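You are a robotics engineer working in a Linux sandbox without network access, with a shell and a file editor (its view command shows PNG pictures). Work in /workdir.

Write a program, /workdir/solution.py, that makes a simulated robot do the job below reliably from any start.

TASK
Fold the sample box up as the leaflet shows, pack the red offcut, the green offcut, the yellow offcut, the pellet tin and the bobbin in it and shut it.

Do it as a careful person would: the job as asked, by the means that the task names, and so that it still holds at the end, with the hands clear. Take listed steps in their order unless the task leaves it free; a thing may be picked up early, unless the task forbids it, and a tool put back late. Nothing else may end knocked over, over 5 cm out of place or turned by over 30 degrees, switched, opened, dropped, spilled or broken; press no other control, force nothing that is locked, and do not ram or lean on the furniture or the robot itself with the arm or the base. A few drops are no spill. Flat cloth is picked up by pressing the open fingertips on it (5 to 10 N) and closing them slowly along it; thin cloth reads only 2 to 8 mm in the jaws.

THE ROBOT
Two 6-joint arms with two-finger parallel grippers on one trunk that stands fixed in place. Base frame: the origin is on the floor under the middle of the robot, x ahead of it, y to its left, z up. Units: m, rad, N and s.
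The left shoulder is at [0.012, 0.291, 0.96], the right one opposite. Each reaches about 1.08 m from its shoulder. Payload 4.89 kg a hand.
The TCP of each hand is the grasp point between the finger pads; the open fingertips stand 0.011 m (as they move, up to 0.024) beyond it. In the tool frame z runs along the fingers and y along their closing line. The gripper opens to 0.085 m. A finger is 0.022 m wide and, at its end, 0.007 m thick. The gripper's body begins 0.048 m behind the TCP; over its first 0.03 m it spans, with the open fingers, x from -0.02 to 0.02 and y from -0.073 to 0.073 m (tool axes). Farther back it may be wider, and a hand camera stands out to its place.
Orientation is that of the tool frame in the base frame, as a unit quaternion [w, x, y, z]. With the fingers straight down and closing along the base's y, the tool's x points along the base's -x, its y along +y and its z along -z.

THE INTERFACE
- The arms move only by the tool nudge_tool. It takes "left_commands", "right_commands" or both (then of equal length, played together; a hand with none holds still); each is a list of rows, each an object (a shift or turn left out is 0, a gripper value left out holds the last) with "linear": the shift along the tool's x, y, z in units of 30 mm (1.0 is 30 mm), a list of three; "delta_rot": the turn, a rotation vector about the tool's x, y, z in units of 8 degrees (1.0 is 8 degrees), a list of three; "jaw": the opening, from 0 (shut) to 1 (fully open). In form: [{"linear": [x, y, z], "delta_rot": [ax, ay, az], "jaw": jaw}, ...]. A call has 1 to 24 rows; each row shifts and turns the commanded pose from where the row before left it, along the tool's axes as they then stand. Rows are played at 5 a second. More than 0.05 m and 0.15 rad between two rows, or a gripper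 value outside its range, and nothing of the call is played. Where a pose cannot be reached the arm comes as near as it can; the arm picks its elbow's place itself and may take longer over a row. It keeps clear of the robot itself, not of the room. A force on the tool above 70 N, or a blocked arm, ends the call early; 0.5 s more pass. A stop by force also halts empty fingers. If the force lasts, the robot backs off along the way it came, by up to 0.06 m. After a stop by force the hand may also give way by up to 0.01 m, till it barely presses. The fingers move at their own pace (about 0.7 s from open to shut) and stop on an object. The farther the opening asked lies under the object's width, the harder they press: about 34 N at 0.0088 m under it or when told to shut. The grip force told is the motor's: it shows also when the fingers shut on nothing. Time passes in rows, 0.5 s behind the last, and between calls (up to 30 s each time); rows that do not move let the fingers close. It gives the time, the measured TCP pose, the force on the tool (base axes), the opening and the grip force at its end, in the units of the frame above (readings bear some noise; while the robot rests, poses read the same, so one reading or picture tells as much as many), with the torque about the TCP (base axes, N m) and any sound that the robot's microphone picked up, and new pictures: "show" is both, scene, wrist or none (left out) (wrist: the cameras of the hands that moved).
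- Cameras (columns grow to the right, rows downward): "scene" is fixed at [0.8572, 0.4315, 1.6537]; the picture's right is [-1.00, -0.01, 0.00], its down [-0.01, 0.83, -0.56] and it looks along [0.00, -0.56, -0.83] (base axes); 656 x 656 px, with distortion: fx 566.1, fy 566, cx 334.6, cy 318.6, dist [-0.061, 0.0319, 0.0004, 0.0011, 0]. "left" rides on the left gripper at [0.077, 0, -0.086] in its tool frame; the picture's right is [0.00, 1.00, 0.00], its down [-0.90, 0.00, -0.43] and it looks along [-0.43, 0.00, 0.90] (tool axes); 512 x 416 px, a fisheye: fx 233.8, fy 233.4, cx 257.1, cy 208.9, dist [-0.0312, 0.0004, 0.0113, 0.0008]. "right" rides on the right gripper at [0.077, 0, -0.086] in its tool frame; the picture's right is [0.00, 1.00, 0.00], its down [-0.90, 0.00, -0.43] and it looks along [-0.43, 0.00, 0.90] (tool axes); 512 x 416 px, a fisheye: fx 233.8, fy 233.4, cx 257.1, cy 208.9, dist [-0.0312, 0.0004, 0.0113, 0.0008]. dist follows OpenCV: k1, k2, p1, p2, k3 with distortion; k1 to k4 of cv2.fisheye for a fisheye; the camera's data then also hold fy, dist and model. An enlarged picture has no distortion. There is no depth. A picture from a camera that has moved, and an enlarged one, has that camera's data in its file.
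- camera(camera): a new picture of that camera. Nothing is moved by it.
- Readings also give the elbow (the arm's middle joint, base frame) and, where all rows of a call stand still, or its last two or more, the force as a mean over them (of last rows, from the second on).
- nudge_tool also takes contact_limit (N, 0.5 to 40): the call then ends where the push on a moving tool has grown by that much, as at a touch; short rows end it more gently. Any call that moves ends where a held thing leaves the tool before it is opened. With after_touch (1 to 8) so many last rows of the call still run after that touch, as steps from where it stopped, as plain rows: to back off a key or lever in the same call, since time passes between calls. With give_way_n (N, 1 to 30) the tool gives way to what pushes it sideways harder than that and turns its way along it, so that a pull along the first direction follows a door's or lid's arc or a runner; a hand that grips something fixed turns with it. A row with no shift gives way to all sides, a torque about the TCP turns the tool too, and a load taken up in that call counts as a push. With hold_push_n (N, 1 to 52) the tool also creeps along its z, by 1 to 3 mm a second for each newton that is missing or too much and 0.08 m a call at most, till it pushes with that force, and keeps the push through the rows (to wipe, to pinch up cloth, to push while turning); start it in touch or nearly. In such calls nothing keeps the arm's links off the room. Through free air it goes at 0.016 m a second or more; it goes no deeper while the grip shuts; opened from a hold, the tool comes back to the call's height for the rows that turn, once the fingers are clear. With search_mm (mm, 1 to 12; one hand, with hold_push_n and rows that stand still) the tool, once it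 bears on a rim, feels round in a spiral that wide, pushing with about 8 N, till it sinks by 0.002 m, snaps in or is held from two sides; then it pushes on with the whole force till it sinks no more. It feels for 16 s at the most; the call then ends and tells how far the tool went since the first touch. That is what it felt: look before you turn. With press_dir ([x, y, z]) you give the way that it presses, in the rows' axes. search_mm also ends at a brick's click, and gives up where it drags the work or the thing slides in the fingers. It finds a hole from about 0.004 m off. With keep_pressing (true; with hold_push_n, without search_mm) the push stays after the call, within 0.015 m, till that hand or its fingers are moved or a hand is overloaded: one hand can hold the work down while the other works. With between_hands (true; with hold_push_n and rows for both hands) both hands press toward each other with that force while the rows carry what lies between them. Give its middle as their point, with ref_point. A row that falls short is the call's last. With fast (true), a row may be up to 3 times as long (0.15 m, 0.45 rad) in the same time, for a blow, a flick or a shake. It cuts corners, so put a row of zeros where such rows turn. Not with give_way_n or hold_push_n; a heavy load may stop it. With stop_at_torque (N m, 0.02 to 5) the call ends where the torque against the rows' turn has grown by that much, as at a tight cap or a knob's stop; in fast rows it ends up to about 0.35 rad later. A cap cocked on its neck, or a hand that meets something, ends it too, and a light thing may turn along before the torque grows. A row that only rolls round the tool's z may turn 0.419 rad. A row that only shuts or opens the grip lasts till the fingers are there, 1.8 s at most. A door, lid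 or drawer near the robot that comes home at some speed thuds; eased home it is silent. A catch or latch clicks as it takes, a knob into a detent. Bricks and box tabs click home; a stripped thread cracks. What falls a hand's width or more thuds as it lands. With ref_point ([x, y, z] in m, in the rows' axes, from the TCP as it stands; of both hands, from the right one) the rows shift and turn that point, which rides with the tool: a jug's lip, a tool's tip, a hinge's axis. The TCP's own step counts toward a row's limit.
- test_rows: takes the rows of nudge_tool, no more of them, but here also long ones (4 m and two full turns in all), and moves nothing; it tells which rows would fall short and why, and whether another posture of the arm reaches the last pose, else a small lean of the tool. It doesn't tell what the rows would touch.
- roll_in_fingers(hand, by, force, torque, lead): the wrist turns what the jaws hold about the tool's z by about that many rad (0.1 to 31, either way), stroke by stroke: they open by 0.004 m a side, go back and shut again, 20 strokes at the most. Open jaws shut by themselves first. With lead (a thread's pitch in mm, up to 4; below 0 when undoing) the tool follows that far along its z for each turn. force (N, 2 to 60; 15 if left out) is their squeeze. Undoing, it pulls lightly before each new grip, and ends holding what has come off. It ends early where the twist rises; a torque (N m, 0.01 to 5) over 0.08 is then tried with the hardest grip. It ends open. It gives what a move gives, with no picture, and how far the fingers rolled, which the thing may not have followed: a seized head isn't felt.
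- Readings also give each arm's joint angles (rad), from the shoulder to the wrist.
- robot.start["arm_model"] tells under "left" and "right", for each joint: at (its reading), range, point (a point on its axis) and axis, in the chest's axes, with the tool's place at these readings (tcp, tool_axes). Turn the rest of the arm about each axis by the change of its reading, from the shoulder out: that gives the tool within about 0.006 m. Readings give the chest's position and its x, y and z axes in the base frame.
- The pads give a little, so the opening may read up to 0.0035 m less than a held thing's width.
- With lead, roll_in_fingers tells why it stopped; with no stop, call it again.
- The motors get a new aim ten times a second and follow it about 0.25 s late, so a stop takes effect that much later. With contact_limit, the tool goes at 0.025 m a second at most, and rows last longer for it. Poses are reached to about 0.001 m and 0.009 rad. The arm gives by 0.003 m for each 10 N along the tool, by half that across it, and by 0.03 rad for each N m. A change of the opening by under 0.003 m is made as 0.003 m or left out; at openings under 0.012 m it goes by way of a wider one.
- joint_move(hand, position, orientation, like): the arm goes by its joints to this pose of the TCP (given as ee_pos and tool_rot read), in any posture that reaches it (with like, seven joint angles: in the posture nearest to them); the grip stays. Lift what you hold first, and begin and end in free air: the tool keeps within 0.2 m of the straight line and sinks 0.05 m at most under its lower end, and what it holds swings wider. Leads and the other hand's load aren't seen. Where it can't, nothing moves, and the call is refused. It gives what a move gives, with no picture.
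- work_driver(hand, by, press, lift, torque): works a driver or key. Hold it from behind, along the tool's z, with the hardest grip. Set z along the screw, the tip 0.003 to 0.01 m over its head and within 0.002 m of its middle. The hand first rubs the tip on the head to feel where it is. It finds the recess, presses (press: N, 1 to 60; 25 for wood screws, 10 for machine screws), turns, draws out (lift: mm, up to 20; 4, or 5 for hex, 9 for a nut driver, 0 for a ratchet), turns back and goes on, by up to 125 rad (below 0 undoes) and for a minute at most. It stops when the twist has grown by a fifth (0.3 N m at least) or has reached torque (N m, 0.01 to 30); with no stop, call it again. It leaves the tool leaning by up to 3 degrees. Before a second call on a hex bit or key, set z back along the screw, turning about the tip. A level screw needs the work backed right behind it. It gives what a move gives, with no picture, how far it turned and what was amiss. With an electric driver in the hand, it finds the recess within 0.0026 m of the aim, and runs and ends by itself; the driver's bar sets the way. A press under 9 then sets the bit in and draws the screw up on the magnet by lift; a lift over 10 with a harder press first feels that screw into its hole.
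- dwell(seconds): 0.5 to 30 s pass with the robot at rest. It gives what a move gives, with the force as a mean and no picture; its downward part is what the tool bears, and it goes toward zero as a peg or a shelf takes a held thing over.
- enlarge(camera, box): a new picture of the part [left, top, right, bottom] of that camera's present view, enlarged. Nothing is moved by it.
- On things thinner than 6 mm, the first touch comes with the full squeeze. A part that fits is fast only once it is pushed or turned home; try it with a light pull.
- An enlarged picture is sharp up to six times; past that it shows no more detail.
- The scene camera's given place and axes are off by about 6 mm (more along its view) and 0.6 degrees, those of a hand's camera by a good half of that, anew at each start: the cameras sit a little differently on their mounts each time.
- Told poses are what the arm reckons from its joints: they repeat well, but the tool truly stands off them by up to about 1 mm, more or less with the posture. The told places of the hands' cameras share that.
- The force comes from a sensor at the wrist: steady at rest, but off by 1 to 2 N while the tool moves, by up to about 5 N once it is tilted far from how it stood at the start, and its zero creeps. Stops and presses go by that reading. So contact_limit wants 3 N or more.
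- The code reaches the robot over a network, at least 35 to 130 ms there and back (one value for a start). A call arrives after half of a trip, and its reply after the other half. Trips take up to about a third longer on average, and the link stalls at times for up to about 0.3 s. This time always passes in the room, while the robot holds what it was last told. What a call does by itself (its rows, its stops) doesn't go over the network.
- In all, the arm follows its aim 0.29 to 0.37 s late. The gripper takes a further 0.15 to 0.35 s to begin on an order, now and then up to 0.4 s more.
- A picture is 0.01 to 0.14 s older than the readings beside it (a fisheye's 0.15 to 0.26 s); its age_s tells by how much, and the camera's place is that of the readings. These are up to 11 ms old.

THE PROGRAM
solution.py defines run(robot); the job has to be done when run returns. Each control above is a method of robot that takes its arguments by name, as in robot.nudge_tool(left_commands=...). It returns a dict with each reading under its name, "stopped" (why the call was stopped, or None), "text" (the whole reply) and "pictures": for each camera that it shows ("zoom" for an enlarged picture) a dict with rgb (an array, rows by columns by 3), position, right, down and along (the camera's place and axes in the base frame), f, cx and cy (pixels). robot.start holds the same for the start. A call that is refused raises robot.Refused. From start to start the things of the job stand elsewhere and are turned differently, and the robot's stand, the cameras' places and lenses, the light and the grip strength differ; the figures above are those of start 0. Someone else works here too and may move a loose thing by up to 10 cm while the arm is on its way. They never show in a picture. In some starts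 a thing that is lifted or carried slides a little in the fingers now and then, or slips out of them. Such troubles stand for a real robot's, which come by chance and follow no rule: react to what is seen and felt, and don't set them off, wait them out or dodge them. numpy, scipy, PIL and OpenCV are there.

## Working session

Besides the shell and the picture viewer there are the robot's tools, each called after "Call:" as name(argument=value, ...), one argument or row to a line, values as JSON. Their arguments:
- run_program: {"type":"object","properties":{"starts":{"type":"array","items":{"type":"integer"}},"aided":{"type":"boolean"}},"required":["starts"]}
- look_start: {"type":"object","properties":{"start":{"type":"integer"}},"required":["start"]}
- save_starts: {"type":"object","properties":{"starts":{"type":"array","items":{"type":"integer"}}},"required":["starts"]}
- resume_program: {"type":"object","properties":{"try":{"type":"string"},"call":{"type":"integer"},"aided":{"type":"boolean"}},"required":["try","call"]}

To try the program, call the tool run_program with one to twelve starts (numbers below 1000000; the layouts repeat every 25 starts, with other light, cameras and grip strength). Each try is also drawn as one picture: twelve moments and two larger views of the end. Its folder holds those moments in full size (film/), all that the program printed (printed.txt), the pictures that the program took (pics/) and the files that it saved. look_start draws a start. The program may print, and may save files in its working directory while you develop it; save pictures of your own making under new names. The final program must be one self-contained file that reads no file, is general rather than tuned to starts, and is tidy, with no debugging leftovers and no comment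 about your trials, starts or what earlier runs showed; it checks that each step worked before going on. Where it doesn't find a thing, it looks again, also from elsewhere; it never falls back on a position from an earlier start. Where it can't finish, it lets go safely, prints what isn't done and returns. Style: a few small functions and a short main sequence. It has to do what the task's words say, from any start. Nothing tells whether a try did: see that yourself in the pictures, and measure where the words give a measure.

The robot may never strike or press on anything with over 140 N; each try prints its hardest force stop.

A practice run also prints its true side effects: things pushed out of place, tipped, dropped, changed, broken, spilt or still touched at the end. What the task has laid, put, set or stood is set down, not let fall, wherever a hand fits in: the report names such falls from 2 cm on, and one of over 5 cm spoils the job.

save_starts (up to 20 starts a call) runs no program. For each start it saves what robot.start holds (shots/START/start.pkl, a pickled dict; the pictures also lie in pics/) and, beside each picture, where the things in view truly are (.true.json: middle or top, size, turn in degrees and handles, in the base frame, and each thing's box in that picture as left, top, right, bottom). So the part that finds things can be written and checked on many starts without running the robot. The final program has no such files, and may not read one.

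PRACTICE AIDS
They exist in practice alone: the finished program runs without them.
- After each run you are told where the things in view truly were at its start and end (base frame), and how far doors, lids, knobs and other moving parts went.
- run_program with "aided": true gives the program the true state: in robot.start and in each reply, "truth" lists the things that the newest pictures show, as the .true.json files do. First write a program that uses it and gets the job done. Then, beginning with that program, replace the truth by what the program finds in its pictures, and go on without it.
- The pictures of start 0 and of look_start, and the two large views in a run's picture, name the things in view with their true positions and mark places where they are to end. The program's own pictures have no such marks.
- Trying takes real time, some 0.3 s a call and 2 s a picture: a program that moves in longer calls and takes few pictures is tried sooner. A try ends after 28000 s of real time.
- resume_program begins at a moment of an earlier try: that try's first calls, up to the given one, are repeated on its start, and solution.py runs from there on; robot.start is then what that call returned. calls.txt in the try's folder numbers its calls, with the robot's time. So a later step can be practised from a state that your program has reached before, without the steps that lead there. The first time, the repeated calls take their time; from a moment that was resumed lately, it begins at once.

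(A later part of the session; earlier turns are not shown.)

```bash
cd /workdir; cat src/b_vision.py
```

```text
# ---------------------------------------------------------------- seeing

# Colours as (log red/green, log blue/green), counted from the colour of the table.
HUES = {'table': (0, 0), 'card': (0.32, -0.39), 'grey': (0.2, -0.14), 'red': (1.0, -0.17),
        'green': (-0.38, -0.47), 'yellow': (0.32, -1.05), 'blue': (-0.2, 0.45)}


class View:
    """A hand camera's picture, with the camera's pose and a mask for each colour."""

    def __init__(self, picture, mount, tint, table):
        self.picture, self.mount = picture, mount
        self.told_axes = np.column_stack([picture[key] for key in ('right', 'down', 'along')])
        rgb = picture['rgb'].astype(np.float32) + 4
        smooth = cv2.GaussianBlur(rgb, (0, 0), 0.6)
        hue = np.log(smooth[..., ::2] / smooth[..., 1:2])
        self.tint = self.table_tint(hue, table) if tint is None else tint
        nearest = np.argmin([((hue - self.tint - h) ** 2).sum(-1) for h in HUES.values()], axis=0)
        lit = smooth.max(-1) > 42
        self.mask = {name: ((nearest == i) & lit).astype(np.float32) for i, name in enumerate(HUES)}
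        self.mask['white'] = self.mask['grey'] * (smooth[..., 1] > 0.75 * np.percentile(smooth[..., 1][lit], 75))
        self.mask['pink'] = self.pink(hue - self.tint, lit)
        self.warmth = (rgb[..., 0] / np.exp(self.tint[0]) - rgb[..., 2] / np.exp(self.tint[1])).astype(np.float32)

    def table_tint(self, hue, table):
        """The table's colour in this camera: the commonest one that has the card's colour beside it."""
        ground = np.dstack([*np.meshgrid(np.arange(650, 1000, 4), np.arange(-500, 400, 4)), np.full((225, 88), table)])
        pixels = self.project(ground)
        bright = self.sample(self.picture['rgb'][..., 1], pixels) > 70
        counts, edges, _ = np.histogram2d(*self.sample(hue, pixels)[bright].T, bins=200, range=[(-1, 1)] * 2)
        counts = cv2.GaussianBlur(counts, (0, 0), 2)
        card = np.roll(counts, [-round(100 * h) for h in HUES['card']], axis=(0, 1))
        return edges[list(np.unravel_index(np.argmax(counts * (card + 0.01)), counts.shape))] + 0.005

    def pink(self, hue, lit):
        """Whatever is reddish, except the copper wire next to the bobbin's blue."""
        reddish = (hue @ (1, 0.8) > 0.23) & (hue[..., 0] > 0.3) & lit
        bobbin = cv2.dilate(cv2.erode(self.mask['blue'], np.ones((2, 2))), np.ones((10, 10))) > 0
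        patches = cv2.connectedComponents((reddish | bobbin).astype(np.uint8))[1]
        return (reddish & ~np.isin(patches, patches[bobbin])).astype(np.float32)

    def camera(self):
        """Position and axes of the camera, corrected by the error of its mount (mm, degrees)."""
        return (1000 * np.asarray(self.picture['position']) + self.told_axes @ self.mount[:3],
                self.told_axes @ cv2.Rodrigues(np.radians(self.mount[3:]))[0])

    def project(self, points):
        position, axes = self.camera()
        q, lens = (points - position) @ axes, self.picture
        radius = np.hypot(q[..., 0], q[..., 1]) + 1e-9
        angle = np.minimum(np.arctan2(radius, q[..., 2]), 1.5)
        scale = angle * np.polyval([*lens['dist'][::-1], 1], angle ** 2) / radius
        return np.stack([lens['cx'] + lens['f'] * scale * q[..., 0], lens['cy'] + lens['fy'] * scale * q[..., 1]], -1)

    @staticmethod
    def sample(image, pixels):
        return cv2.remap(image, pixels.astype(np.float32), None, cv2.INTER_LINEAR)

    def from_above(self, colour, grid, height):
        """The mask of a colour, as it falls on a level plane."""
        return self.sample(self.mask[colour], self.project(grid.points(height)))

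    def silhouette(self, box):
        mask = np.zeros(self.warmth.shape, np.uint8)
        frames = box.frames()
        for name, panel in PANELS.items():
            axes, shift = frames[name]
            for depth in (-CARD / 2, 0, CARD / 2):
                outline = self.project((panel.rim + depth * Z) @ axes.T + shift)
                cv2.fillPoly(mask, [np.round(outline * 16).astype(np.int32)], 1, shift=4)
        return mask

    def agreement(self, box):
        """Card pixels that the box's silhouette covers, less the background pixels that it covers."""
        return float((self.silhouette(box) * (self.mask['card'] - self.mask['table'] - self.mask['grey'] / 2)).sum())

    def misfit(self, box):
        """Table seen well inside the box's silhouette and card seen well outside it, per card seen inside."""
        covered = self.silhouette(box)
        inside, near, around = (change(covered, np.ones((size, size))) for change, size in (
            (cv2.erode, 5), (cv2.dilate, 5), (cv2.dilate, 41)))
        card = self.mask['card']
        return ((self.mask['table'] * inside).sum() + (card * (around - near)).sum()) / ((card * covered).sum() + 1)

    def edge_matches(self, box, reach):
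        """For each panel: points of its silhouette edges, the nearby card-to-table edge pixels, and their normals."""
        covered, frames, position = self.silhouette(box), box.frames(), self.camera()[0]
        steps = np.arange(-reach - 4, reach + 4.1, 0.5)
        matches = []
        for name, panel in PANELS.items():
            axes, shift = frames[name]
            sight = (position - shift) @ axes - panel.middles
            edge_on = np.sign((sight * panel.normals).sum(1))
            flat = panel.middles - np.outer(edge_on * np.sign(sight[:, 2]), Z * CARD / 2)
            pixels, ahead, inward = (self.project(p @ axes.T + shift) for p in (
                flat, flat + np.cross(Z, panel.normals), panel.middles - panel.normals * CARD / 2))
            normals = (ahead - pixels)[:, ::-1] * (1, -1)
            normals *= (np.sign(((pixels - inward) * normals).sum(1)) / np.linalg.norm(normals, axis=1))[:, None]
            lines = pixels[:, None] + steps[:, None] * normals[:, None]
            free = ~self.sample(covered, lines)[:, (steps > 2) & (steps < 5.5)].any(1)
            card, table, warmth = (self.sample(m, lines) for m in (self.mask['card'], self.mask['table'], self.warmth))
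            edge = (card[:, :-16] + card[:, 3:-13] > 1.5) & (table[:, 13:-3] + table[:, 16:] > 1.5)
            drop = np.where(edge, warmth[:, 6:-10] - warmth[:, 10:-6], 0)
            found = free & (drop.max(1) > 4)
            if found.any():
                weight = np.maximum(drop - 0.5 * drop.max(1, keepdims=True), 0)[found]
                offset = weight @ steps[8:-8] / weight.sum(1)
                matches.append((name, flat[found], pixels[found] + offset[:, None] * normals[found], normals[found]))
        return matches


class Grid:
    """A level raster round a centre; its rows run along x, its columns along y."""

    def __init__(self, centre, half, cell):
        self.cell = cell
        self.x, self.y = (c + np.arange(-h, h + cell / 2, cell) for c, h in zip(centre, half))

    def points(self, height):
        x, y = np.meshgrid(self.x, self.y, indexing='ij')
        return np.dstack([x, y, np.full_like(x, height)])

    def index(self, points):
        return (points[..., :2] - (self.x[0], self.y[0])) / self.cell

    def lookup(self, image, points):
        row, column = np.moveaxis(np.round(self.index(points)).astype(int), -1, 0)
        return image[np.clip(row, 0, len(self.x) - 1), np.clip(column, 0, len(self.y) - 1)]

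    def peak(self, score):
        row, column = np.unravel_index(np.argmax(score), score.shape)
        return score[row, column], vec(self.x[row], self.y[column])


SEEN = 0.5   # the score from which a thing counts as seen
BENCH = Grid((860, 0), (380, 760), 4)


def search_box(view, box, yaws):
    """Coarse pose of the box: its outline from this viewpoint is tried all over the bench."""
    card, table = (view.from_above(colour, BENCH, box.table) for colour in ('card', 'table'))
    position, window, best = view.camera()[0], Grid((0, 0), (400, 400), BENCH.cell), (-np.inf, None)
    for yaw in yaws:
        turned = box.changed((*box.pose[:2], yaw))
        template, frames = np.zeros((len(window.x), len(window.y)), np.float32), turned.frames()
        for name, panel in PANELS.items():
            ray = panel.rim @ frames[name][0].T + frames[name][1] - position
            shadow = position + ray * (box.table - position[2]) / np.minimum(ray[:, 2:], -20)
            cv2.fillPoly(template, [np.round(window.index(shadow - box.origin)[:, ::-1]).astype(np.int32)], 1)
        score, place = BENCH.peak(cv2.filter2D(card - table, -1, template, borderType=cv2.BORDER_CONSTANT))
        best = max(best, (score, (*place, yaw)), key=lambda b: b[0])
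    return box.changed(best[1])


def scan_angle(view, box, name):
    """The box with this crease folded as far as best agrees with the picture."""
    trials = [box.changed(angles={name: angle}) for angle in (box.angles[name], *range(0, 111, 6))]
    return max(trials, key=lambda b: view.agreement(b) - 0.3 * abs(b.angles[name] - box.angles[name]))


def fit_box(views, box, slack, mounts=()):
    """Fit the pose, the creases named in slack (with their spread) and the given camera mounts to the card's edges.

    Returns the box, the number of edge points that lie on its outline, and their share of those found."""
    names, believed = list(slack), box
    start = np.r_[box.pose, [box.angles[n] for n in names], np.zeros(6 * len(mounts))]
    spread = np.r_[30, 30, 10, [slack[n] for n in names], [4, 4, 4, 0.4, 0.4, 0.4] * len(mounts)]

    def unpack(values):
        for mount, value in zip(mounts, values[3 + len(names):].reshape(-1, 6)):
            mount[:] = value
        return believed.changed(values[:3], zip(names, values[3:]))

    def misses(values, matches):
        frames = unpack(values).frames()
        return np.concatenate([
            ((view.project(np.vstack([p @ frames[n][0].T + frames[n][1] for n, p, _, _ in found]))
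              - np.vstack([m[2] for m in found])) * np.vstack([m[3] for m in found])).sum(1)
            for view, found in zip(views, matches) if found] + [np.zeros(0)])

    values = start
    for reach in (14, 8, 4, 3):
        matches = [view.edge_matches(unpack(values), reach) for view in views]
        soft = reach / 6
        values = least_squares(lambda v: np.r_[soft * np.arctan(misses(v, matches) / soft), (v - start) / spread],
                               values, x_scale=spread, max_nfev=12).x
    close = abs(misses(values, matches)) < 1.2
    return unpack(values), close.sum(), close.sum() / max(len(close), 1)


class Thing:
    """Something to be packed, and its place in the box. An offcut lies on its side; the others stand."""

    def __init__(self, name, colour, width, height, slot):
        self.name, self.colour, self.width, self.height, self.slot = name, colour, width, height, vec(*slot, CARD)
        self.lying = 'offcut' in name
        self.foot, self.yaw, self.packed = None, 0.0, False

    def spine(self):
        """Points on the ground that the thing reaches half its width beyond."""
        return self.foot + np.outer(np.linspace(-42, 42, 5) * self.lying, turn(Z, self.yaw) @ X)

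    def looks(self, offsets, yaw):
        """Its marks as seen from above: lists of (colour, region, weight), each of which sums to about 1 on it."""
        along, across = np.moveaxis(offsets[..., :2] @ turn(Z, yaw)[:2, :2], -1, 0)
        if self.lying:
            body = (abs(across) < 11) & (abs(along) < 49)
            label = body & (abs(along) < 17)
            return [[(self.colour, body & (along > 21), 1)], [(self.colour, body & (along < -21), 1)],
                    [('white', label, 1), (self.colour, label, -1)]]
        radius = np.hypot(along, across)
        ring = abs(radius - self.width / 2 - 6) < 4
        if self.colour == 'pink':
            return [[('pink', radius < 15, 1.5), ('red', radius < 5, -1.5), ('pink', ring, -4)]]
        return [[(self.colour, radius < 22, 1), (self.colour, ring, -1)]]


def things_to_pack():
    return [Thing('red offcut', 'red', 24, 24, (-25, 42)), Thing('green offcut', 'green', 24, 24, (-25, 3)),
            Thing('yellow offcut', 'yellow', 24, 24, (-25, -36)), Thing('pellet tin', 'pink', 44, 30, (52, -31)),
            Thing('bobbin', 'blue', 46, 30, (52, 32))]


def find_thing(view, thing, grid, ground):
    """How well the thing shows in the picture (about 0.5 to 1 if it does), its foot and its yaw."""
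    level = ground + (thing.height / 2 if thing.lying else thing.height)
    maps = {colour: view.from_above(colour, grid, level) for colour in {thing.colour, 'white', 'red'}}
    window, best = Grid((0, 0), (60, 60), grid.cell).points(0), (0, None, 0)

    def share(colour, region):
        return cv2.filter2D(maps[colour], -1, region / region.sum(dtype=np.float32), borderType=cv2.BORDER_CONSTANT)

    for yaw in range(-90, 90, 6) if thing.lying else (0,):
        marks = [sum(weight * share(colour, region) for colour, region, weight in mark) for mark in thing.looks(window, yaw)]
        score, place = grid.peak(0.7 * np.min(marks, axis=0) + 0.3 * np.mean(marks, axis=0))
        best = max(best, (score, place, yaw), key=lambda b: b[0])
    score, place, yaw = best
    if score < 0.1:
        return 0, None, 0
    fine = Grid(place, (66, 66), 1)
    colour, points = view.from_above(thing.colour, fine, level), fine.points(level)
    for _ in range(2):
        spots = [colour * cv2.dilate(mark[0][1].astype(np.uint8), np.ones((11, 11))) + 1e-9
                 for mark in thing.looks(points[..., :2] - place, yaw)[:2]]
        middles = [np.average(points, axis=(0, 1), weights=np.dstack([spot] * 3))[:2] for spot in spots]
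        place = np.mean(middles, axis=0)
        yaw = np.degrees(np.arctan2(*(middles[0] - middles[-1])[::-1]))
    if thing.lying:
        # The upper side of a cylinder, which is the one seen, seems shifted along it away from the camera.
        axis, sight = cos_sin(yaw), vec(*place, level) - view.camera()[0]
        place = place - axis * 9.4 * (sight[:2] @ axis) / np.hypot(sight[2], sight[:2] @ cos_sin(yaw + 90))
    return score, vec(*place, ground), yaw
```

```bash
cd /workdir; cat src/f_pack.py src/g_shut.py src/h_main.py; cat dev/harness.py dev/build.py dev/lg.sh dev/trace.py dev/sheet.py dev/vt.py dev/x1.py
```

```text
# ---------------------------------------------------------------- packing

class Grasp:
    """A way to hold a thing: the jaws close square to the heading, the hand leans along it and rolls round it."""

    def __init__(self, thing, heading, lean, roll, gap):
        self.thing, self.heading, self.lean, self.roll, self.opening = thing, heading, lean, roll, thing.width + gap
        self.axes = turn(Z, heading) @ turn(X, roll) @ turn(Y, -lean) @ upright(-X)
        spare = thing.height / 2 - 1.5 - abs(self.axes[2, :2]) @ (11, self.opening / 2 + 7)
        self.depth = min(7 if thing.lying else 4, spare / -self.axes[2, 2])

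    def at(self, foot, width, back=0, axes=None):
        """Waypoint for holding the thing when it stands at 'foot', or so far back from there."""
        axes = self.axes if axes is None else axes
        return foot + Z * self.thing.height / 2 + axes[:, 2] * (self.depth - tip_length(self.thing.width) - back), axes, width

    def clearance(self, job, points, radii):
        """The least gap between the hand, taken as a few balls, and these balls, the table or the leaflet."""
        half, tip = self.opening / 2, tip_length(self.opening)
        balls = vec((0, 0, -90, 42), (0, 0, -150, 45), (77, 0, -86, 24), *[
            (x, sign * y, tip - z, radius) for sign in (-1, 1) for x, y, z, radius in (
                (-7, half + 4, 5, 5), (7, half + 4, 5, 5), (0, half + 7, 28, 11), (0, half / 2 + 33, 64, 19))])
        middles = self.at(self.thing.foot, 0)[0] + balls[:, :3] @ self.axes.T
        gaps = np.minimum((np.linalg.norm(middles[:, None] - points, axis=2) - radii).min(1), BENCH.lookup(job.leaflet, middles))
        return min((gaps - balls[:, 3]).min(), middles[2, 2] - balls[2, 3] - job.box.table)


def choose_grasp(job, hand, thing):
    """The most upright grasp that the arm reaches and that keeps the hand clear of everything else."""
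    others = [(point + Z * other.height / 2, other.width / 2) for other in job.things if other is not thing
              for point in other.spine()]
    points, radii = map(np.array, zip(*others, *[(point, 2) for point in job.box.rim()]))
    if thing.lying:
        turns = [(thing.yaw + half + skew, skew) for half in (0, 180) for skew in (0, -20, 20, -40, 40)]
    else:
        turns = [(job.box.pose[2] + heading, 0) for heading in range(0, 360, 15)]
    options = []
    for (heading, skew), lean, roll, gap in product(
            turns, range(-56, 57, 8), (0, -9, 9, -18, 18) if thing.lying else (0,), (20, 10)):
        grasp = Grasp(thing, heading, lean, roll, gap + 0.8 * abs(skew))
        if grasp.depth > 1.5 and hand.arm.radius(thing.foot - 260 * grasp.axes[:, 2]) < REACH + 35:
            options.append((abs(lean) + 0.7 * abs(roll) + 2 * abs(skew) + 0.05 * abs(wrist_yaw(grasp.axes)) - 0.8 * gap
                            + 5 * max(10 - grasp.clearance(job, points, radii), 0), grasp))
    for _, grasp in sorted(options, key=lambda option: option[0]):
        if all(hand.arm.reaches(*grasp.at(thing.foot + 6 * X, 0, back)[:2]) for back in (0, 90)):
            return grasp
    raise Unfinished(f'the {thing.name} is out of reach')


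def carrier(job, thing):
    return min(job.hands, key=lambda hand: hand.arm.radius(thing.foot) + 60 * (hand is job.left))


def in_box(job, point):
    return max(abs(job.box.to_local(point)[:2]) - (88, 78)) < 0


def locate(job, hand, thing):
    """Measure the thing from where the hand is. Returns whether it was seen."""
    ground = job.box.table + CARD * in_box(job, thing.foot)
    score, foot, yaw = find_thing(hand.view(job.box.table), thing, Grid(thing.foot[:2], (150, 150), 2), ground)
    if score > SEEN:
        thing.foot, thing.yaw = foot, yaw
    return score > SEEN


def approach(job, thing):
    """Bring a hand over the thing, following it if it has been moved. Returns the hand and its grasp."""
    for _ in range(4):
        hand, expected = carrier(job, thing), thing.foot
        job.stand_aside(job.other(hand))
        job.go(hand, choose_grasp(job, hand, thing).at(thing.foot, OPEN, back=90))
        if not locate(job, hand, thing):
            job.survey([thing])
        elif np.linalg.norm(thing.foot - expected) < 20:
            return hand, choose_grasp(job, hand, thing)
    raise Trouble(f'the {thing.name} is not where it was seen')


def holds(hand, thing):
    return abs(hand.opening() - thing.width) < 4


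def pick(job, thing):
    hand, grasp = approach(job, thing)
    job.go(hand, grasp.at(thing.foot, grasp.opening, back=50))
    hand.descend(grasp.at(thing.foot, grasp.opening))
    hand.grip(0)
    if not holds(hand, thing):
        hand.grip(max(grasp.opening, hand.opening() + 8))
        raise Trouble(f'the {thing.name} is not in the fingers')
    hand.load, thing.packed = grasp, False
    hand.move((hand.aim[0] + 25 * unit(Z - grasp.axes[:, 2]), *hand.aim[1:]), step=12)
    return hand


def set_down(job, hand, foot, axes):
    """Lower the held thing until it stands, let go and draw back."""
    grasp, thing = hand.load, hand.load.thing
    job.go(hand, grasp.at(foot + 36 * Z, 0, axes=axes))
    if not holds(hand, thing):
        raise Trouble(f'the {thing.name} has slipped out')
    hand.move(grasp.at(foot - 2 * Z, 0, axes=axes), step=4, contact_limit=4)
    if hand.pose()[0][2] > grasp.at(foot + 12 * Z, 0, axes=axes)[0][2]:
        raise Trouble(f'the {thing.name} meets something on its way down')
    hand.load, thing.foot, thing.yaw = None, foot, wrist_yaw(axes)
    hand.grip(thing.width + 9)
    hand.move(grasp.at(foot + 30 * Z, thing.width + 9, back=20, axes=axes), step=15)


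def put_back(job, hand):
    """Return a held thing to a free place; if it has been dropped, it will be looked for."""
    grasp = hand.load
    if holds(hand, grasp.thing):
        set_down(job, hand, free_spot(job, hand, grasp.thing, job.box), grasp.axes)
    hand.load = None


def free_spot(job, hand, thing, goal):
    """The nearest place on the bare table that is in easy reach and clear of the box, also once that is at its goal."""
    spots, size = BENCH.points(job.box.table), 55 if thing.lying else 30
    others = np.vstack([other.spine() for other in job.things if other is not thing])
    room = np.min([job.free + 10, gap_to(goal, spots) - 15, gap_to(job.box, spots),
                   np.linalg.norm(spots[:, :, None] - others, axis=3).min(2) - 25], axis=0)
    cost = (np.linalg.norm(spots - thing.foot, axis=2) + 50 * np.maximum(size + 20 - room, 0)
            + 20 * np.maximum(abs(hand.arm.radius(spots) - 700) - (REACH - 730), 0))
    return vec(*BENCH.peak(-cost)[1], job.box.table)


def put_aside(job, thing, goal):
    hand = pick(job, thing)
    set_down(job, hand, free_spot(job, hand, thing, goal), hand.load.axes)


def well_packed(job, thing):
    """Whether the thing lies near its place, clear of the strips along the walls where wings and flap come down."""
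    spine = job.box.to_local(thing.spine())[:, :2]
    inside = (spine.min(0) - thing.width / 2 > (-83, -63)).all() and (spine.max(0) + thing.width / 2 < (82, 72)).all()
    return inside and np.linalg.norm(job.box.to_local(thing.foot) - thing.slot) < 12


def pack(job, thing):
    """Set a thing in its place in the box. One that only a slanting hand reaches is first brought nearer."""
    hand = pick(job, thing)
    if abs(hand.load.lean) > 10:
        put_back(job, hand)
        hand = pick(job, thing)
    axes = turn(Y, -hand.load.lean) @ upright(-X)
    job.go(hand, job.box.aim((-20, 0, 110), axes))
    if not job.recognise(hand.view(job.box.table)):
        raise Trouble('the box is not seen well')
    set_down(job, hand, job.box.to_base(thing.slot), job.box.axes @ axes)
    job.go(hand, job.box.aim((thing.slot[0], thing.slot[1], 120), upright(-X), OPEN))
    job.recognise(hand.view(job.box.table))
    if not (locate(job, hand, thing) and well_packed(job, thing)):
        raise Trouble(f'the {thing.name} does not lie in its place')
    thing.packed = True


def pack_things(job):
    for thing in job.things:
        attempt(job, f'packing the {thing.name}', pack, thing, tries=5)


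# ---------------------------------------------------------------- shutting

def on_lid(angle, out, off):
    """A point 'out' from the lid's crease and 'off' its outer face, when it has swung so far from lying flat."""
    wall = turn(X, min(angle, 90))
    return PANELS['back wall'].hinge + wall @ (49 * Y) + turn(X, angle) @ vec(0, out, -CARD / 2 - off)


def swing_lid(job):
    """Push the lid over with one open finger, until the other one stands behind the top of the back wall."""
    def finger(tip, tilt, across):
        return job.box.aim(tip, turn(X, -tilt) @ upright(-X), OPEN, across)

    hand, start = job.left, job.box.angles['back wall']
    behind = on_lid(start, 154, 0) + (0, 14, -18)
    job.go(hand, finger(behind + 15 * Y, 30, -49.5))
    hand.move(*[finger(on_lid(a, np.interp(a, (90, 150), (137, 80)), np.interp(a, (30, 60, 90), (10, 0, -3))), 30, -49.5)
                for a in np.arange(start, 151, 4)], step=16)
    hand.move(backing(job, 25), step=6)


def backing(job, slope):
    """The left fingers: one behind the top of the back wall, the other holding the lid at this slope."""
    return job.box.aim((0, 83, 44), turn(X, -slope - 5) @ upright(-X), OPEN, OPEN / 2)


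def shut(job):
    job.stand_aside(job.right)
    job.look(job.left, 'back wall', y=130)
    swing_lid(job)


# ---------------------------------------------------------------- the job

def run(robot):
    job = Job(robot)
    try:
        attempt(job, 'finding the box and the things', get_ready)
        attempt(job, 'making room', make_room)
        fold_box(job)
        pack_things(job)
        attempt(job, 'shutting the lid', shut)
    except Unfinished as reason:
        print(f'Not done: {reason}.')


# ======================= DEV HARNESS
import pickle, base64, zlib, time, traceback
import builtins,io
LOG=[]
def print(*a):
    f=io.StringIO(); builtins.print(*a,file=f); t=f.getvalue(); LOG.append(t); open('log.txt','w').write(''.join(LOG))
    if not t.startswith((' ','==')): builtins.print(t[:600],end='')
np.set_printoptions(suppress=True, precision=1, linewidth=200)
PIV={'left side':(-91.3,0),'right side':(91.3,0),'front wall':(0,-81.5),'back wall':(0,81.5),'lid':(0,130.5),'lid flap':(0,283.5),'left lid wing':(-86.8,207.2),'right lid wing':(86.8,207.2),'wall top':(0,-130.4),'inner wall':(0,-137.5)}
def true_pose(truth):
    T={t['name'].replace('sample box','').strip():t for t in truth}
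    if '' not in T: return None
    b=T['']; a=[(0,0)]; w=[b['centre'][:2]]
    for n,v in PIV.items():
        if n in T and abs(T[n]['pivot'][2]-0.7415)<0.0011: a.append(v); w.append(T[n]['pivot'][:2])
    a=np.array(a)/1000; w=np.array(w); za=(a-a.mean(0))@[1,1j]; zw=(w-w.mean(0))@[1,1j]
    num=np.sum(zw*np.conj(za))+0.004*np.exp(1j*np.radians(b['yaw'])); yaw=np.angle(num)
    c=w.mean(0)@[1,1j]-(a.mean(0)@[1,1j])*np.exp(1j*yaw)
    return vec(1000*c.real,1000*c.imag,np.degrees(yaw))
def myname(n):
    n=n.replace('sample box ','').replace('left','near').replace('right','far').replace('lid wing','wing').replace('lid flap','flap'); return n
def short(n): return ''.join(w[0] for w in n.split()) if ' ' in n else n
class Proxy:
    def __init__(s,robot): s._r=robot; s.start=robot.start; s.Refused=robot.Refused; s.n=DEV.get('call',0); s.truth=None; s.t=robot.start.get('time',0); s.log=[]; s.trace=[]
    def __getattr__(s,k):
        f=getattr(s._r,k)
        def g(**kw):
            r=f(**kw); s.n+=1; s.t=r.get('time',s.t)
            if k=='camera': s.truth=r.get('truth'); s.log.append((s.n,kw['camera'],s.truth))
            if k=='nudge_tool':
                s.trace.append((s.n,{a:v for a,v in kw.items() if not a.endswith('commands')},[(a[0],len(v)) for a,v in kw.items() if a.endswith('commands')],{a:v for a,v in r.items() if a not in('pictures','text','truth')},JOB.box.pose,JOB.box.table,[h.aim for h in JOB.hands]))
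                for h in ('left','right'):
                    if h+'_commands' in kw and DEV.get('verbose'):
                        print(f'    [{s.n}] {h[0]} {len(kw[h+"_commands"])}r tip',JOB.box.to_local(read_pose(r,h)[0]+read_pose(r,h)[1][:,2]*tip_length(1000*r[h+'_grip_width'])),'w %.1f'%(1000*r[h+'_grip_width']),'F',np.array(r[h+'_ft_force'])@JOB.box.axes)
                if r['stopped']: print(f'    [{s.n}] stop:',r['stopped'][:90].replace('the force on the tool changed by as much as was asked','touch'))
                for l in r['text'].splitlines():
                    if any(w in l for w in ('heard','short by')): print(f'    [{s.n}] >>',l[:160])
            return r
        return g
def angles_true(truth): return {myname(t['name']):t['now'] for t in truth or [] if 'now' in t}
_rec=Job.recognise
def rec(self,view,creases=(),**kw):
    t0=time.process_time(); ok=_rec(self,view,creases,**kw); P=self.left.robot
    cam=[h.name for h in self.hands if h.last_view is view]; tr=[l for l in P.log if [l[1]]==cam][-1]
    tp=true_pose(tr[2]) if tr[2] else None; ta=angles_true(tr[2])
    print(f'  [{tr[0]}] look {cam[0][0]}',ok,self.box.pose,'err',None if tp is None else self.box.pose-tp,'mis %.3f'%view.misfit(self.box),LASTFIT,
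          ' '.join(f"{short(n)}={a:.0f}"+(f"/{ta[n]:.0f}" if n in ta else '') for n,a in self.box.angles.items() if n in creases or (n not in self.firm and (a or abs(ta.get(n,0))>3))),'%.1fs'%(time.process_time()-t0))
    VIEWS.append((tr[0],cam[0],view.mount.copy(),view.tint,self.box.pose,self.box.table,self.box.angles,creases,tr[2]))
    return ok
Job.recognise=rec; VIEWS=[]; LASTFIT=None
_fit=fit_box
def fit_box(*a,**k):
    global LASTFIT
    r=_fit(*a,**k); LASTFIT=(int(r[1]),round(float(r[2]),2)); return r
_find=find_thing
def find_thing(view,thing,grid,ground,*a):
    r=_find(view,thing,grid,ground,*a); P=JOB.left.robot
    T=[t for l in P.log[-2:] for t in l[2] or [] if t['name']==thing.name]
    print('   ',thing.name,'%.2f'%r[0],r[1],'%.0f'%r[2],*(['err',r[1][:2]-1000*np.array(T[-1]['centre'][:2]),'%.0f'%((r[2]-T[-1]['yaw']+90)%180-90) if thing.lying else ''] if T and r[1] is not None else []))
    return r
_cg=choose_grasp
def choose_grasp(job,hand,thing):
    t0=time.process_time(); g=_cg(job,hand,thing); print('    grasp',hand.name,'head %.0f lean %d roll %d open %.0f depth %.1f'%(g.heading,g.lean,g.roll,g.opening,g.depth),'%.1fs'%(time.process_time()-t0)); return g
class Done(BaseException): pass
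_attempt=attempt; STEP=0; DEPTH=0
def snapshot(job):
    def hs(h): return {k:v for k,v in vars(h).items() if k not in('robot','arm','reply','last_view','load')}|{'arm':vars(h.arm),'reply':{k:v for k,v in h.reply.items() if k not in('pictures','truth')}}
    return {'hands':[hs(h) for h in job.hands],'box':(job.box.pose,job.box.table,job.box.angles),'things':[vars(t) for t in job.things],
            'rest':{k:(v.astype(np.float16) if isinstance(v,np.ndarray) and v.size>1000 else v) for k,v in vars(job).items() if k not in('left','right','hands','box','things')},'call':job.left.robot.n}
def restore(job,S):
    for h,d in zip(job.hands,S['hands']):
        vars(h.arm).update(d.pop('arm')); vars(h).update(d)
    job.box=Box(*S['box'])
    for t,d in zip(job.things,S['things']): vars(t).update({k:v for k,v in d.items() if k!='slot'})
    vars(job).update({k:(v.astype(np.float32) if isinstance(v,np.ndarray) and v.size>1000 else v) for k,v in S['rest'].items()})
def attempt(job,what,action,*a,**k):
    global STEP,DEPTH,JOB
    if DEPTH: return _attempt(job,what,action,*a,**k)
    JOB=job; STEP+=1
    if STEP==1 and 'state' in DEV: restore(job,STATE)
    if STEP<DEV.get('first',0): return
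    P=job.left.robot
    pickle.dump(snapshot(job),open(f'state{STEP:02d}.pkl','wb'))
    if STEP>DEV.get('last',99): raise Done
    print(f'== step {STEP} {what} call {P.n} t={P.t:.0f} wall={time.time()-T0:.0f}')
    DEPTH=1
    try: return _attempt(job,what,action,*a,**({'tries':DEV['tries']} if 'tries' in DEV else k))
    finally: DEPTH=0
_run=run
def run(robot):
    global STATE,T0
    T0=time.time(); P=Proxy(robot)
    if 'state' in DEV:
        STATE=pickle.loads(zlib.decompress(base64.b64decode(DEV['state']))); P.start={**STATE['hands'][0]['reply'],**DEV['start'],**{k:v for k,v in robot.start.items() if k!='arm_model'}}; P.n=STATE['call']
    try: _run(P)
    except Done: pass
    except Exception: print(traceback.format_exc()[-600:])
    finally:
        pickle.dump({'views':VIEWS,'log':P.log,'trace':P.trace},open('views.pkl','wb'))
        pickle.dump(snapshot(JOB),open('state_end.pkl','wb'))
        print('end step %d t=%.0f wall=%.0f'%(STEP,P.t,time.time()-T0)); print(' mounts',*[h.mount for h in JOB.hands],'table %.1f'%JOB.box.table,'edge',JOB.edge)
def dbg(hand,tag='',cams=None):
    T={}
    for c in cams or (hand.name,): T.update(angles_true(hand.robot.camera(camera=c).get('truth')))
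    print('  dbg',tag,JOB.box.to_local(hand.tip()),'w%.1f'%hand.opening(),'F',hand.force()@JOB.box.axes,' '.join(f'{short(n)}={a:.0f}' for n,a in sorted(T.items()) if abs(a)>1.5 and n not in JOB.firm))
def zoom(pt,half):
    P=JOB.left.robot
    if not hasattr(zoom,'c'): zoom.c=P.camera(camera='scene')['pictures']['scene']
    c=zoom.c; q=JOB.box.to_base(pt)/1000-c['position']; z=q@c['along']; u=c['cx']+c['f']*(q@c['right'])/z; v=c['cy']+c['f']*(q@c['down'])/z; r=half/1000*c['f']/z
    P.enlarge(camera='scene',box=[int(max(0,u-r)),int(max(0,v-r)),int(min(655,u+r)),int(min(655,v+r))])
"""build.py final | build.py [key=value ...] [from=RUN:STEP] [extra=file]"""
import sys,glob,pickle,zlib,base64
src=''.join(open(f).read() for f in sorted(glob.glob('/workdir/src/*.py')))
if sys.argv[1:]==['final']: open('/workdir/solution.py','w').write(src); print('final',src.count('\n'),'lines'); sys.exit()
DEV={}; extra=''
for a in sys.argv[1:]:
    k,v=a.split('=')
    if k=='from':
        r,sn,st=v.split(":"); d=glob.glob(f"/workdir/runs/{int(r):03d}_start{sn}")[0]; f=glob.glob(f'{d}/**/state{int(st):02d}.pkl',recursive=True)[0]
        raw=open(f,'rb').read(); DEV['state']=base64.b64encode(zlib.compress(raw)).decode(); DEV['first']=int(st)
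        S=pickle.load(open('/workdir/shots/0/start.pkl','rb')); DEV['start']={k:S[k] for k in('arm_model','chest position','chest axes')}
        print('resume',d.split('/')[-1],'call',pickle.loads(raw)['call'])
    elif k=='extra': extra=open('/workdir/dev/'+v).read()
    else: DEV[k]=eval(v)
open('/workdir/solution.py','w').write(src+'\n'+extra+f'\nDEV={DEV!r}\n'+open('/workdir/dev/harness.py').read())
compile(open('/workdir/solution.py').read(),'s','exec')
# lg.sh RUN START [from-step-regex]
sed -n "/${3:-step}/,\$p" /workdir/runs/$(printf %03d $1)_start$2/log.txt | grep -v "touch; the\|mounts" | sed 's/ [0-9.]*s$//; s/\[ */[/g; s/  */ /g; s/ wall=.*//; s/ True / /' | cut -c1-${4:-190}
"""trace.py RUN START from to: tip (box frame), opening and force after each call"""
exec(open('/workdir/dev/vt.py').read()+open('/workdir/src/c_hand.py').read())
np.set_printoptions(precision=1)
for n,kw,hs,r,pose,table,aims in pickle.load(open(run_dir(sys.argv[1],sys.argv[2])+'/views.pkl','rb'))['trace']:
    if int(sys.argv[3])<=n<=int(sys.argv[4]):
        B=Box(pose,table)
        for h,k in hs:
            h={'l':'left','r':'right'}[h]; p,R=read_pose(r,h); w=1000*r[h+'_grip_width']; o='left' if h=='right' else 'right'
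            print(n,'t%.0f'%r['time'],h[0],k,'tip',B.to_local(p+R[:,2]*tip_length(w)),'w%.1f'%w,'F',np.array(r[h+'_ft_force'])@B.axes,'oF',(np.array(r[o+'_ft_force'])@B.axes).round(),*kw.keys()-{'press_dir','keep_pressing'},'STOP'*bool(r['stopped']))
import sys,glob,cv2,numpy as np
# usage: sheet.py run cols size [pattern/indices...]
d=sorted(glob.glob(f'/workdir/runs/{int(sys.argv[1]):03d}_*'))[0]; cols=int(sys.argv[2]); S=int(sys.argv[3])
fs=[f for f in sorted(glob.glob(d+'/pics/*.png')) if not f.split('/')[-1].startswith('000')]
if len(sys.argv)>4:
    sel=[]
    for a in sys.argv[4:]:
        if a[0].isdigit() and ':' in a or a.startswith(':') or a.startswith('-'):
            lo,hi=(a.split(':')+[''])[:2]; sel+=fs[int(lo) if lo else None:int(hi) if hi else None]
        else: sel+=[f for f in fs if a in f.split('/')[-1]]
    fs=sel
ims=[]
for f in fs:
    im=cv2.imread(f); k=S/max(im.shape[:2]); im=cv2.resize(im,None,fx=k,fy=k,interpolation=cv2.INTER_AREA)[:S,:S]
    g=np.clip((im/255.)**0.8*255*1.1,0,255).astype(np.uint8)
    im=cv2.copyMakeBorder(g,0,S-im.shape[0],0,S-im.shape[1],0); cv2.putText(im,f.split('/')[-1][:-4],(3,14),0,0.5,(0,255,255),1); ims.append(im)
while len(ims)%cols: ims.append(np.zeros((S,S,3),np.uint8))
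cv2.imwrite('/workdir/pics/sheet.png',np.vstack([np.hstack(ims[i:i+cols]) for i in range(0,len(ims),cols)]))
print(len(fs),'pictures')
import json,glob,pickle,time,sys
exec(open('/workdir/src/a_geometry.py').read()+open('/workdir/src/b_vision.py').read())
np.set_printoptions(suppress=True,precision=2,linewidth=200)
def loadpic(f):
    c=json.load(open(f[:-4]+'.json')); c['rgb']=cv2.imread(f)[:,:,::-1].copy(); return c
PIV={'left side':(-91.3,0),'right side':(91.3,0),'front wall':(0,-81.5),'back wall':(0,81.5),'lid':(0,130.5),'lid flap':(0,283.5),'left lid wing':(-86.8,207.2),'right lid wing':(86.8,207.2),'wall top':(0,-130.4),'inner wall':(0,-137.5)}
def true_pose(truth):
    T={t['name'].replace('sample box','').strip():t for t in truth}; b=T['']
    a=[(0,0)]; w=[b['centre'][:2]]
    for n,v in PIV.items():
        if n in T and abs(T[n]['pivot'][2]-0.7415)<0.0011: a.append(v); w.append(T[n]['pivot'][:2])
    a=np.array(a)/1000; w=np.array(w); za=(a-a.mean(0))@[1,1j]; zw=(w-w.mean(0))@[1,1j]
    num=np.sum(zw*np.conj(za))+0.004*np.exp(1j*np.radians(b['yaw'])); yaw=np.angle(num)
    c=w.mean(0)@[1,1j]-(a.mean(0)@[1,1j])*np.exp(1j*yaw)
    return vec(1000*c.real,1000*c.imag,np.degrees(yaw))
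def draw(view,box,k=3,reach=3):
    im=cv2.resize(view.picture['rgb'][:,:,::-1],None,fx=k,fy=k,interpolation=cv2.INTER_CUBIC); fr=box.frames()
    P=lambda p: tuple(np.round(((p+.5)*k-.5)*16).astype(int))
    for n,flat,px,nm in view.edge_matches(box,reach):
        for a,b in zip(view.project(flat@fr[n][0].T+fr[n][1]),px):
            cv2.circle(im,P(b),24,(0,255,0),-1,cv2.LINE_AA,4); cv2.circle(im,P(a),16,(0,0,255),-1,cv2.LINE_AA,4)
    return im
def run_dir(run,start=None): return sorted(glob.glob(f'/workdir/runs/{int(run):03d}_start{"*" if start is None else start}'))[0]
def run_pics(d):
    """list of (call, camera, truth, picture)"""
    V=pickle.load(open(d+'/views.pkl','rb')); fs=[f for f in sorted(glob.glob(d+'/pics/*.png'),key=lambda f:int(f.split('/')[-1].split('_')[0])) if not f.split('/')[-1].startswith('000') and 'zoom' not in f]
    fs=fs[len(fs)-len(V['log']):]
    return [(n,c,t,f) for (n,c,t),f in zip(V['log'],fs)],V['views']
def end_state(d): return pickle.load(open(d+'/state_end.pkl','rb'))
def turn_ear(job, hand, sx):
    def finger(x, y, width, z=28):
        return job.box.aim((sx * (x + width / 2), hand.end * y, z), upright(hand.end * Y), width)
    job.go(hand, finger(128, 116, 0, 62))
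    hand.descend(finger(128, 116, 0))
    for p in ((103, 116, 0), (85, 117, 0), (76, 116, 15), (69, 114, 30), (62, 111, 45),(55, 104, 60), (52, 88, 60), (52, 70, 60), (56, 55, 48), (65, 45, 32),(69, 42, 23.5)):
        hand.move(finger(*p),step=8); dbg(hand,p)
    hand.move(*[finger(58, 42, 50)] * 3); dbg(hand); hand.move(finger(58, 42, 50, 80), step=20); dbg(hand)
```

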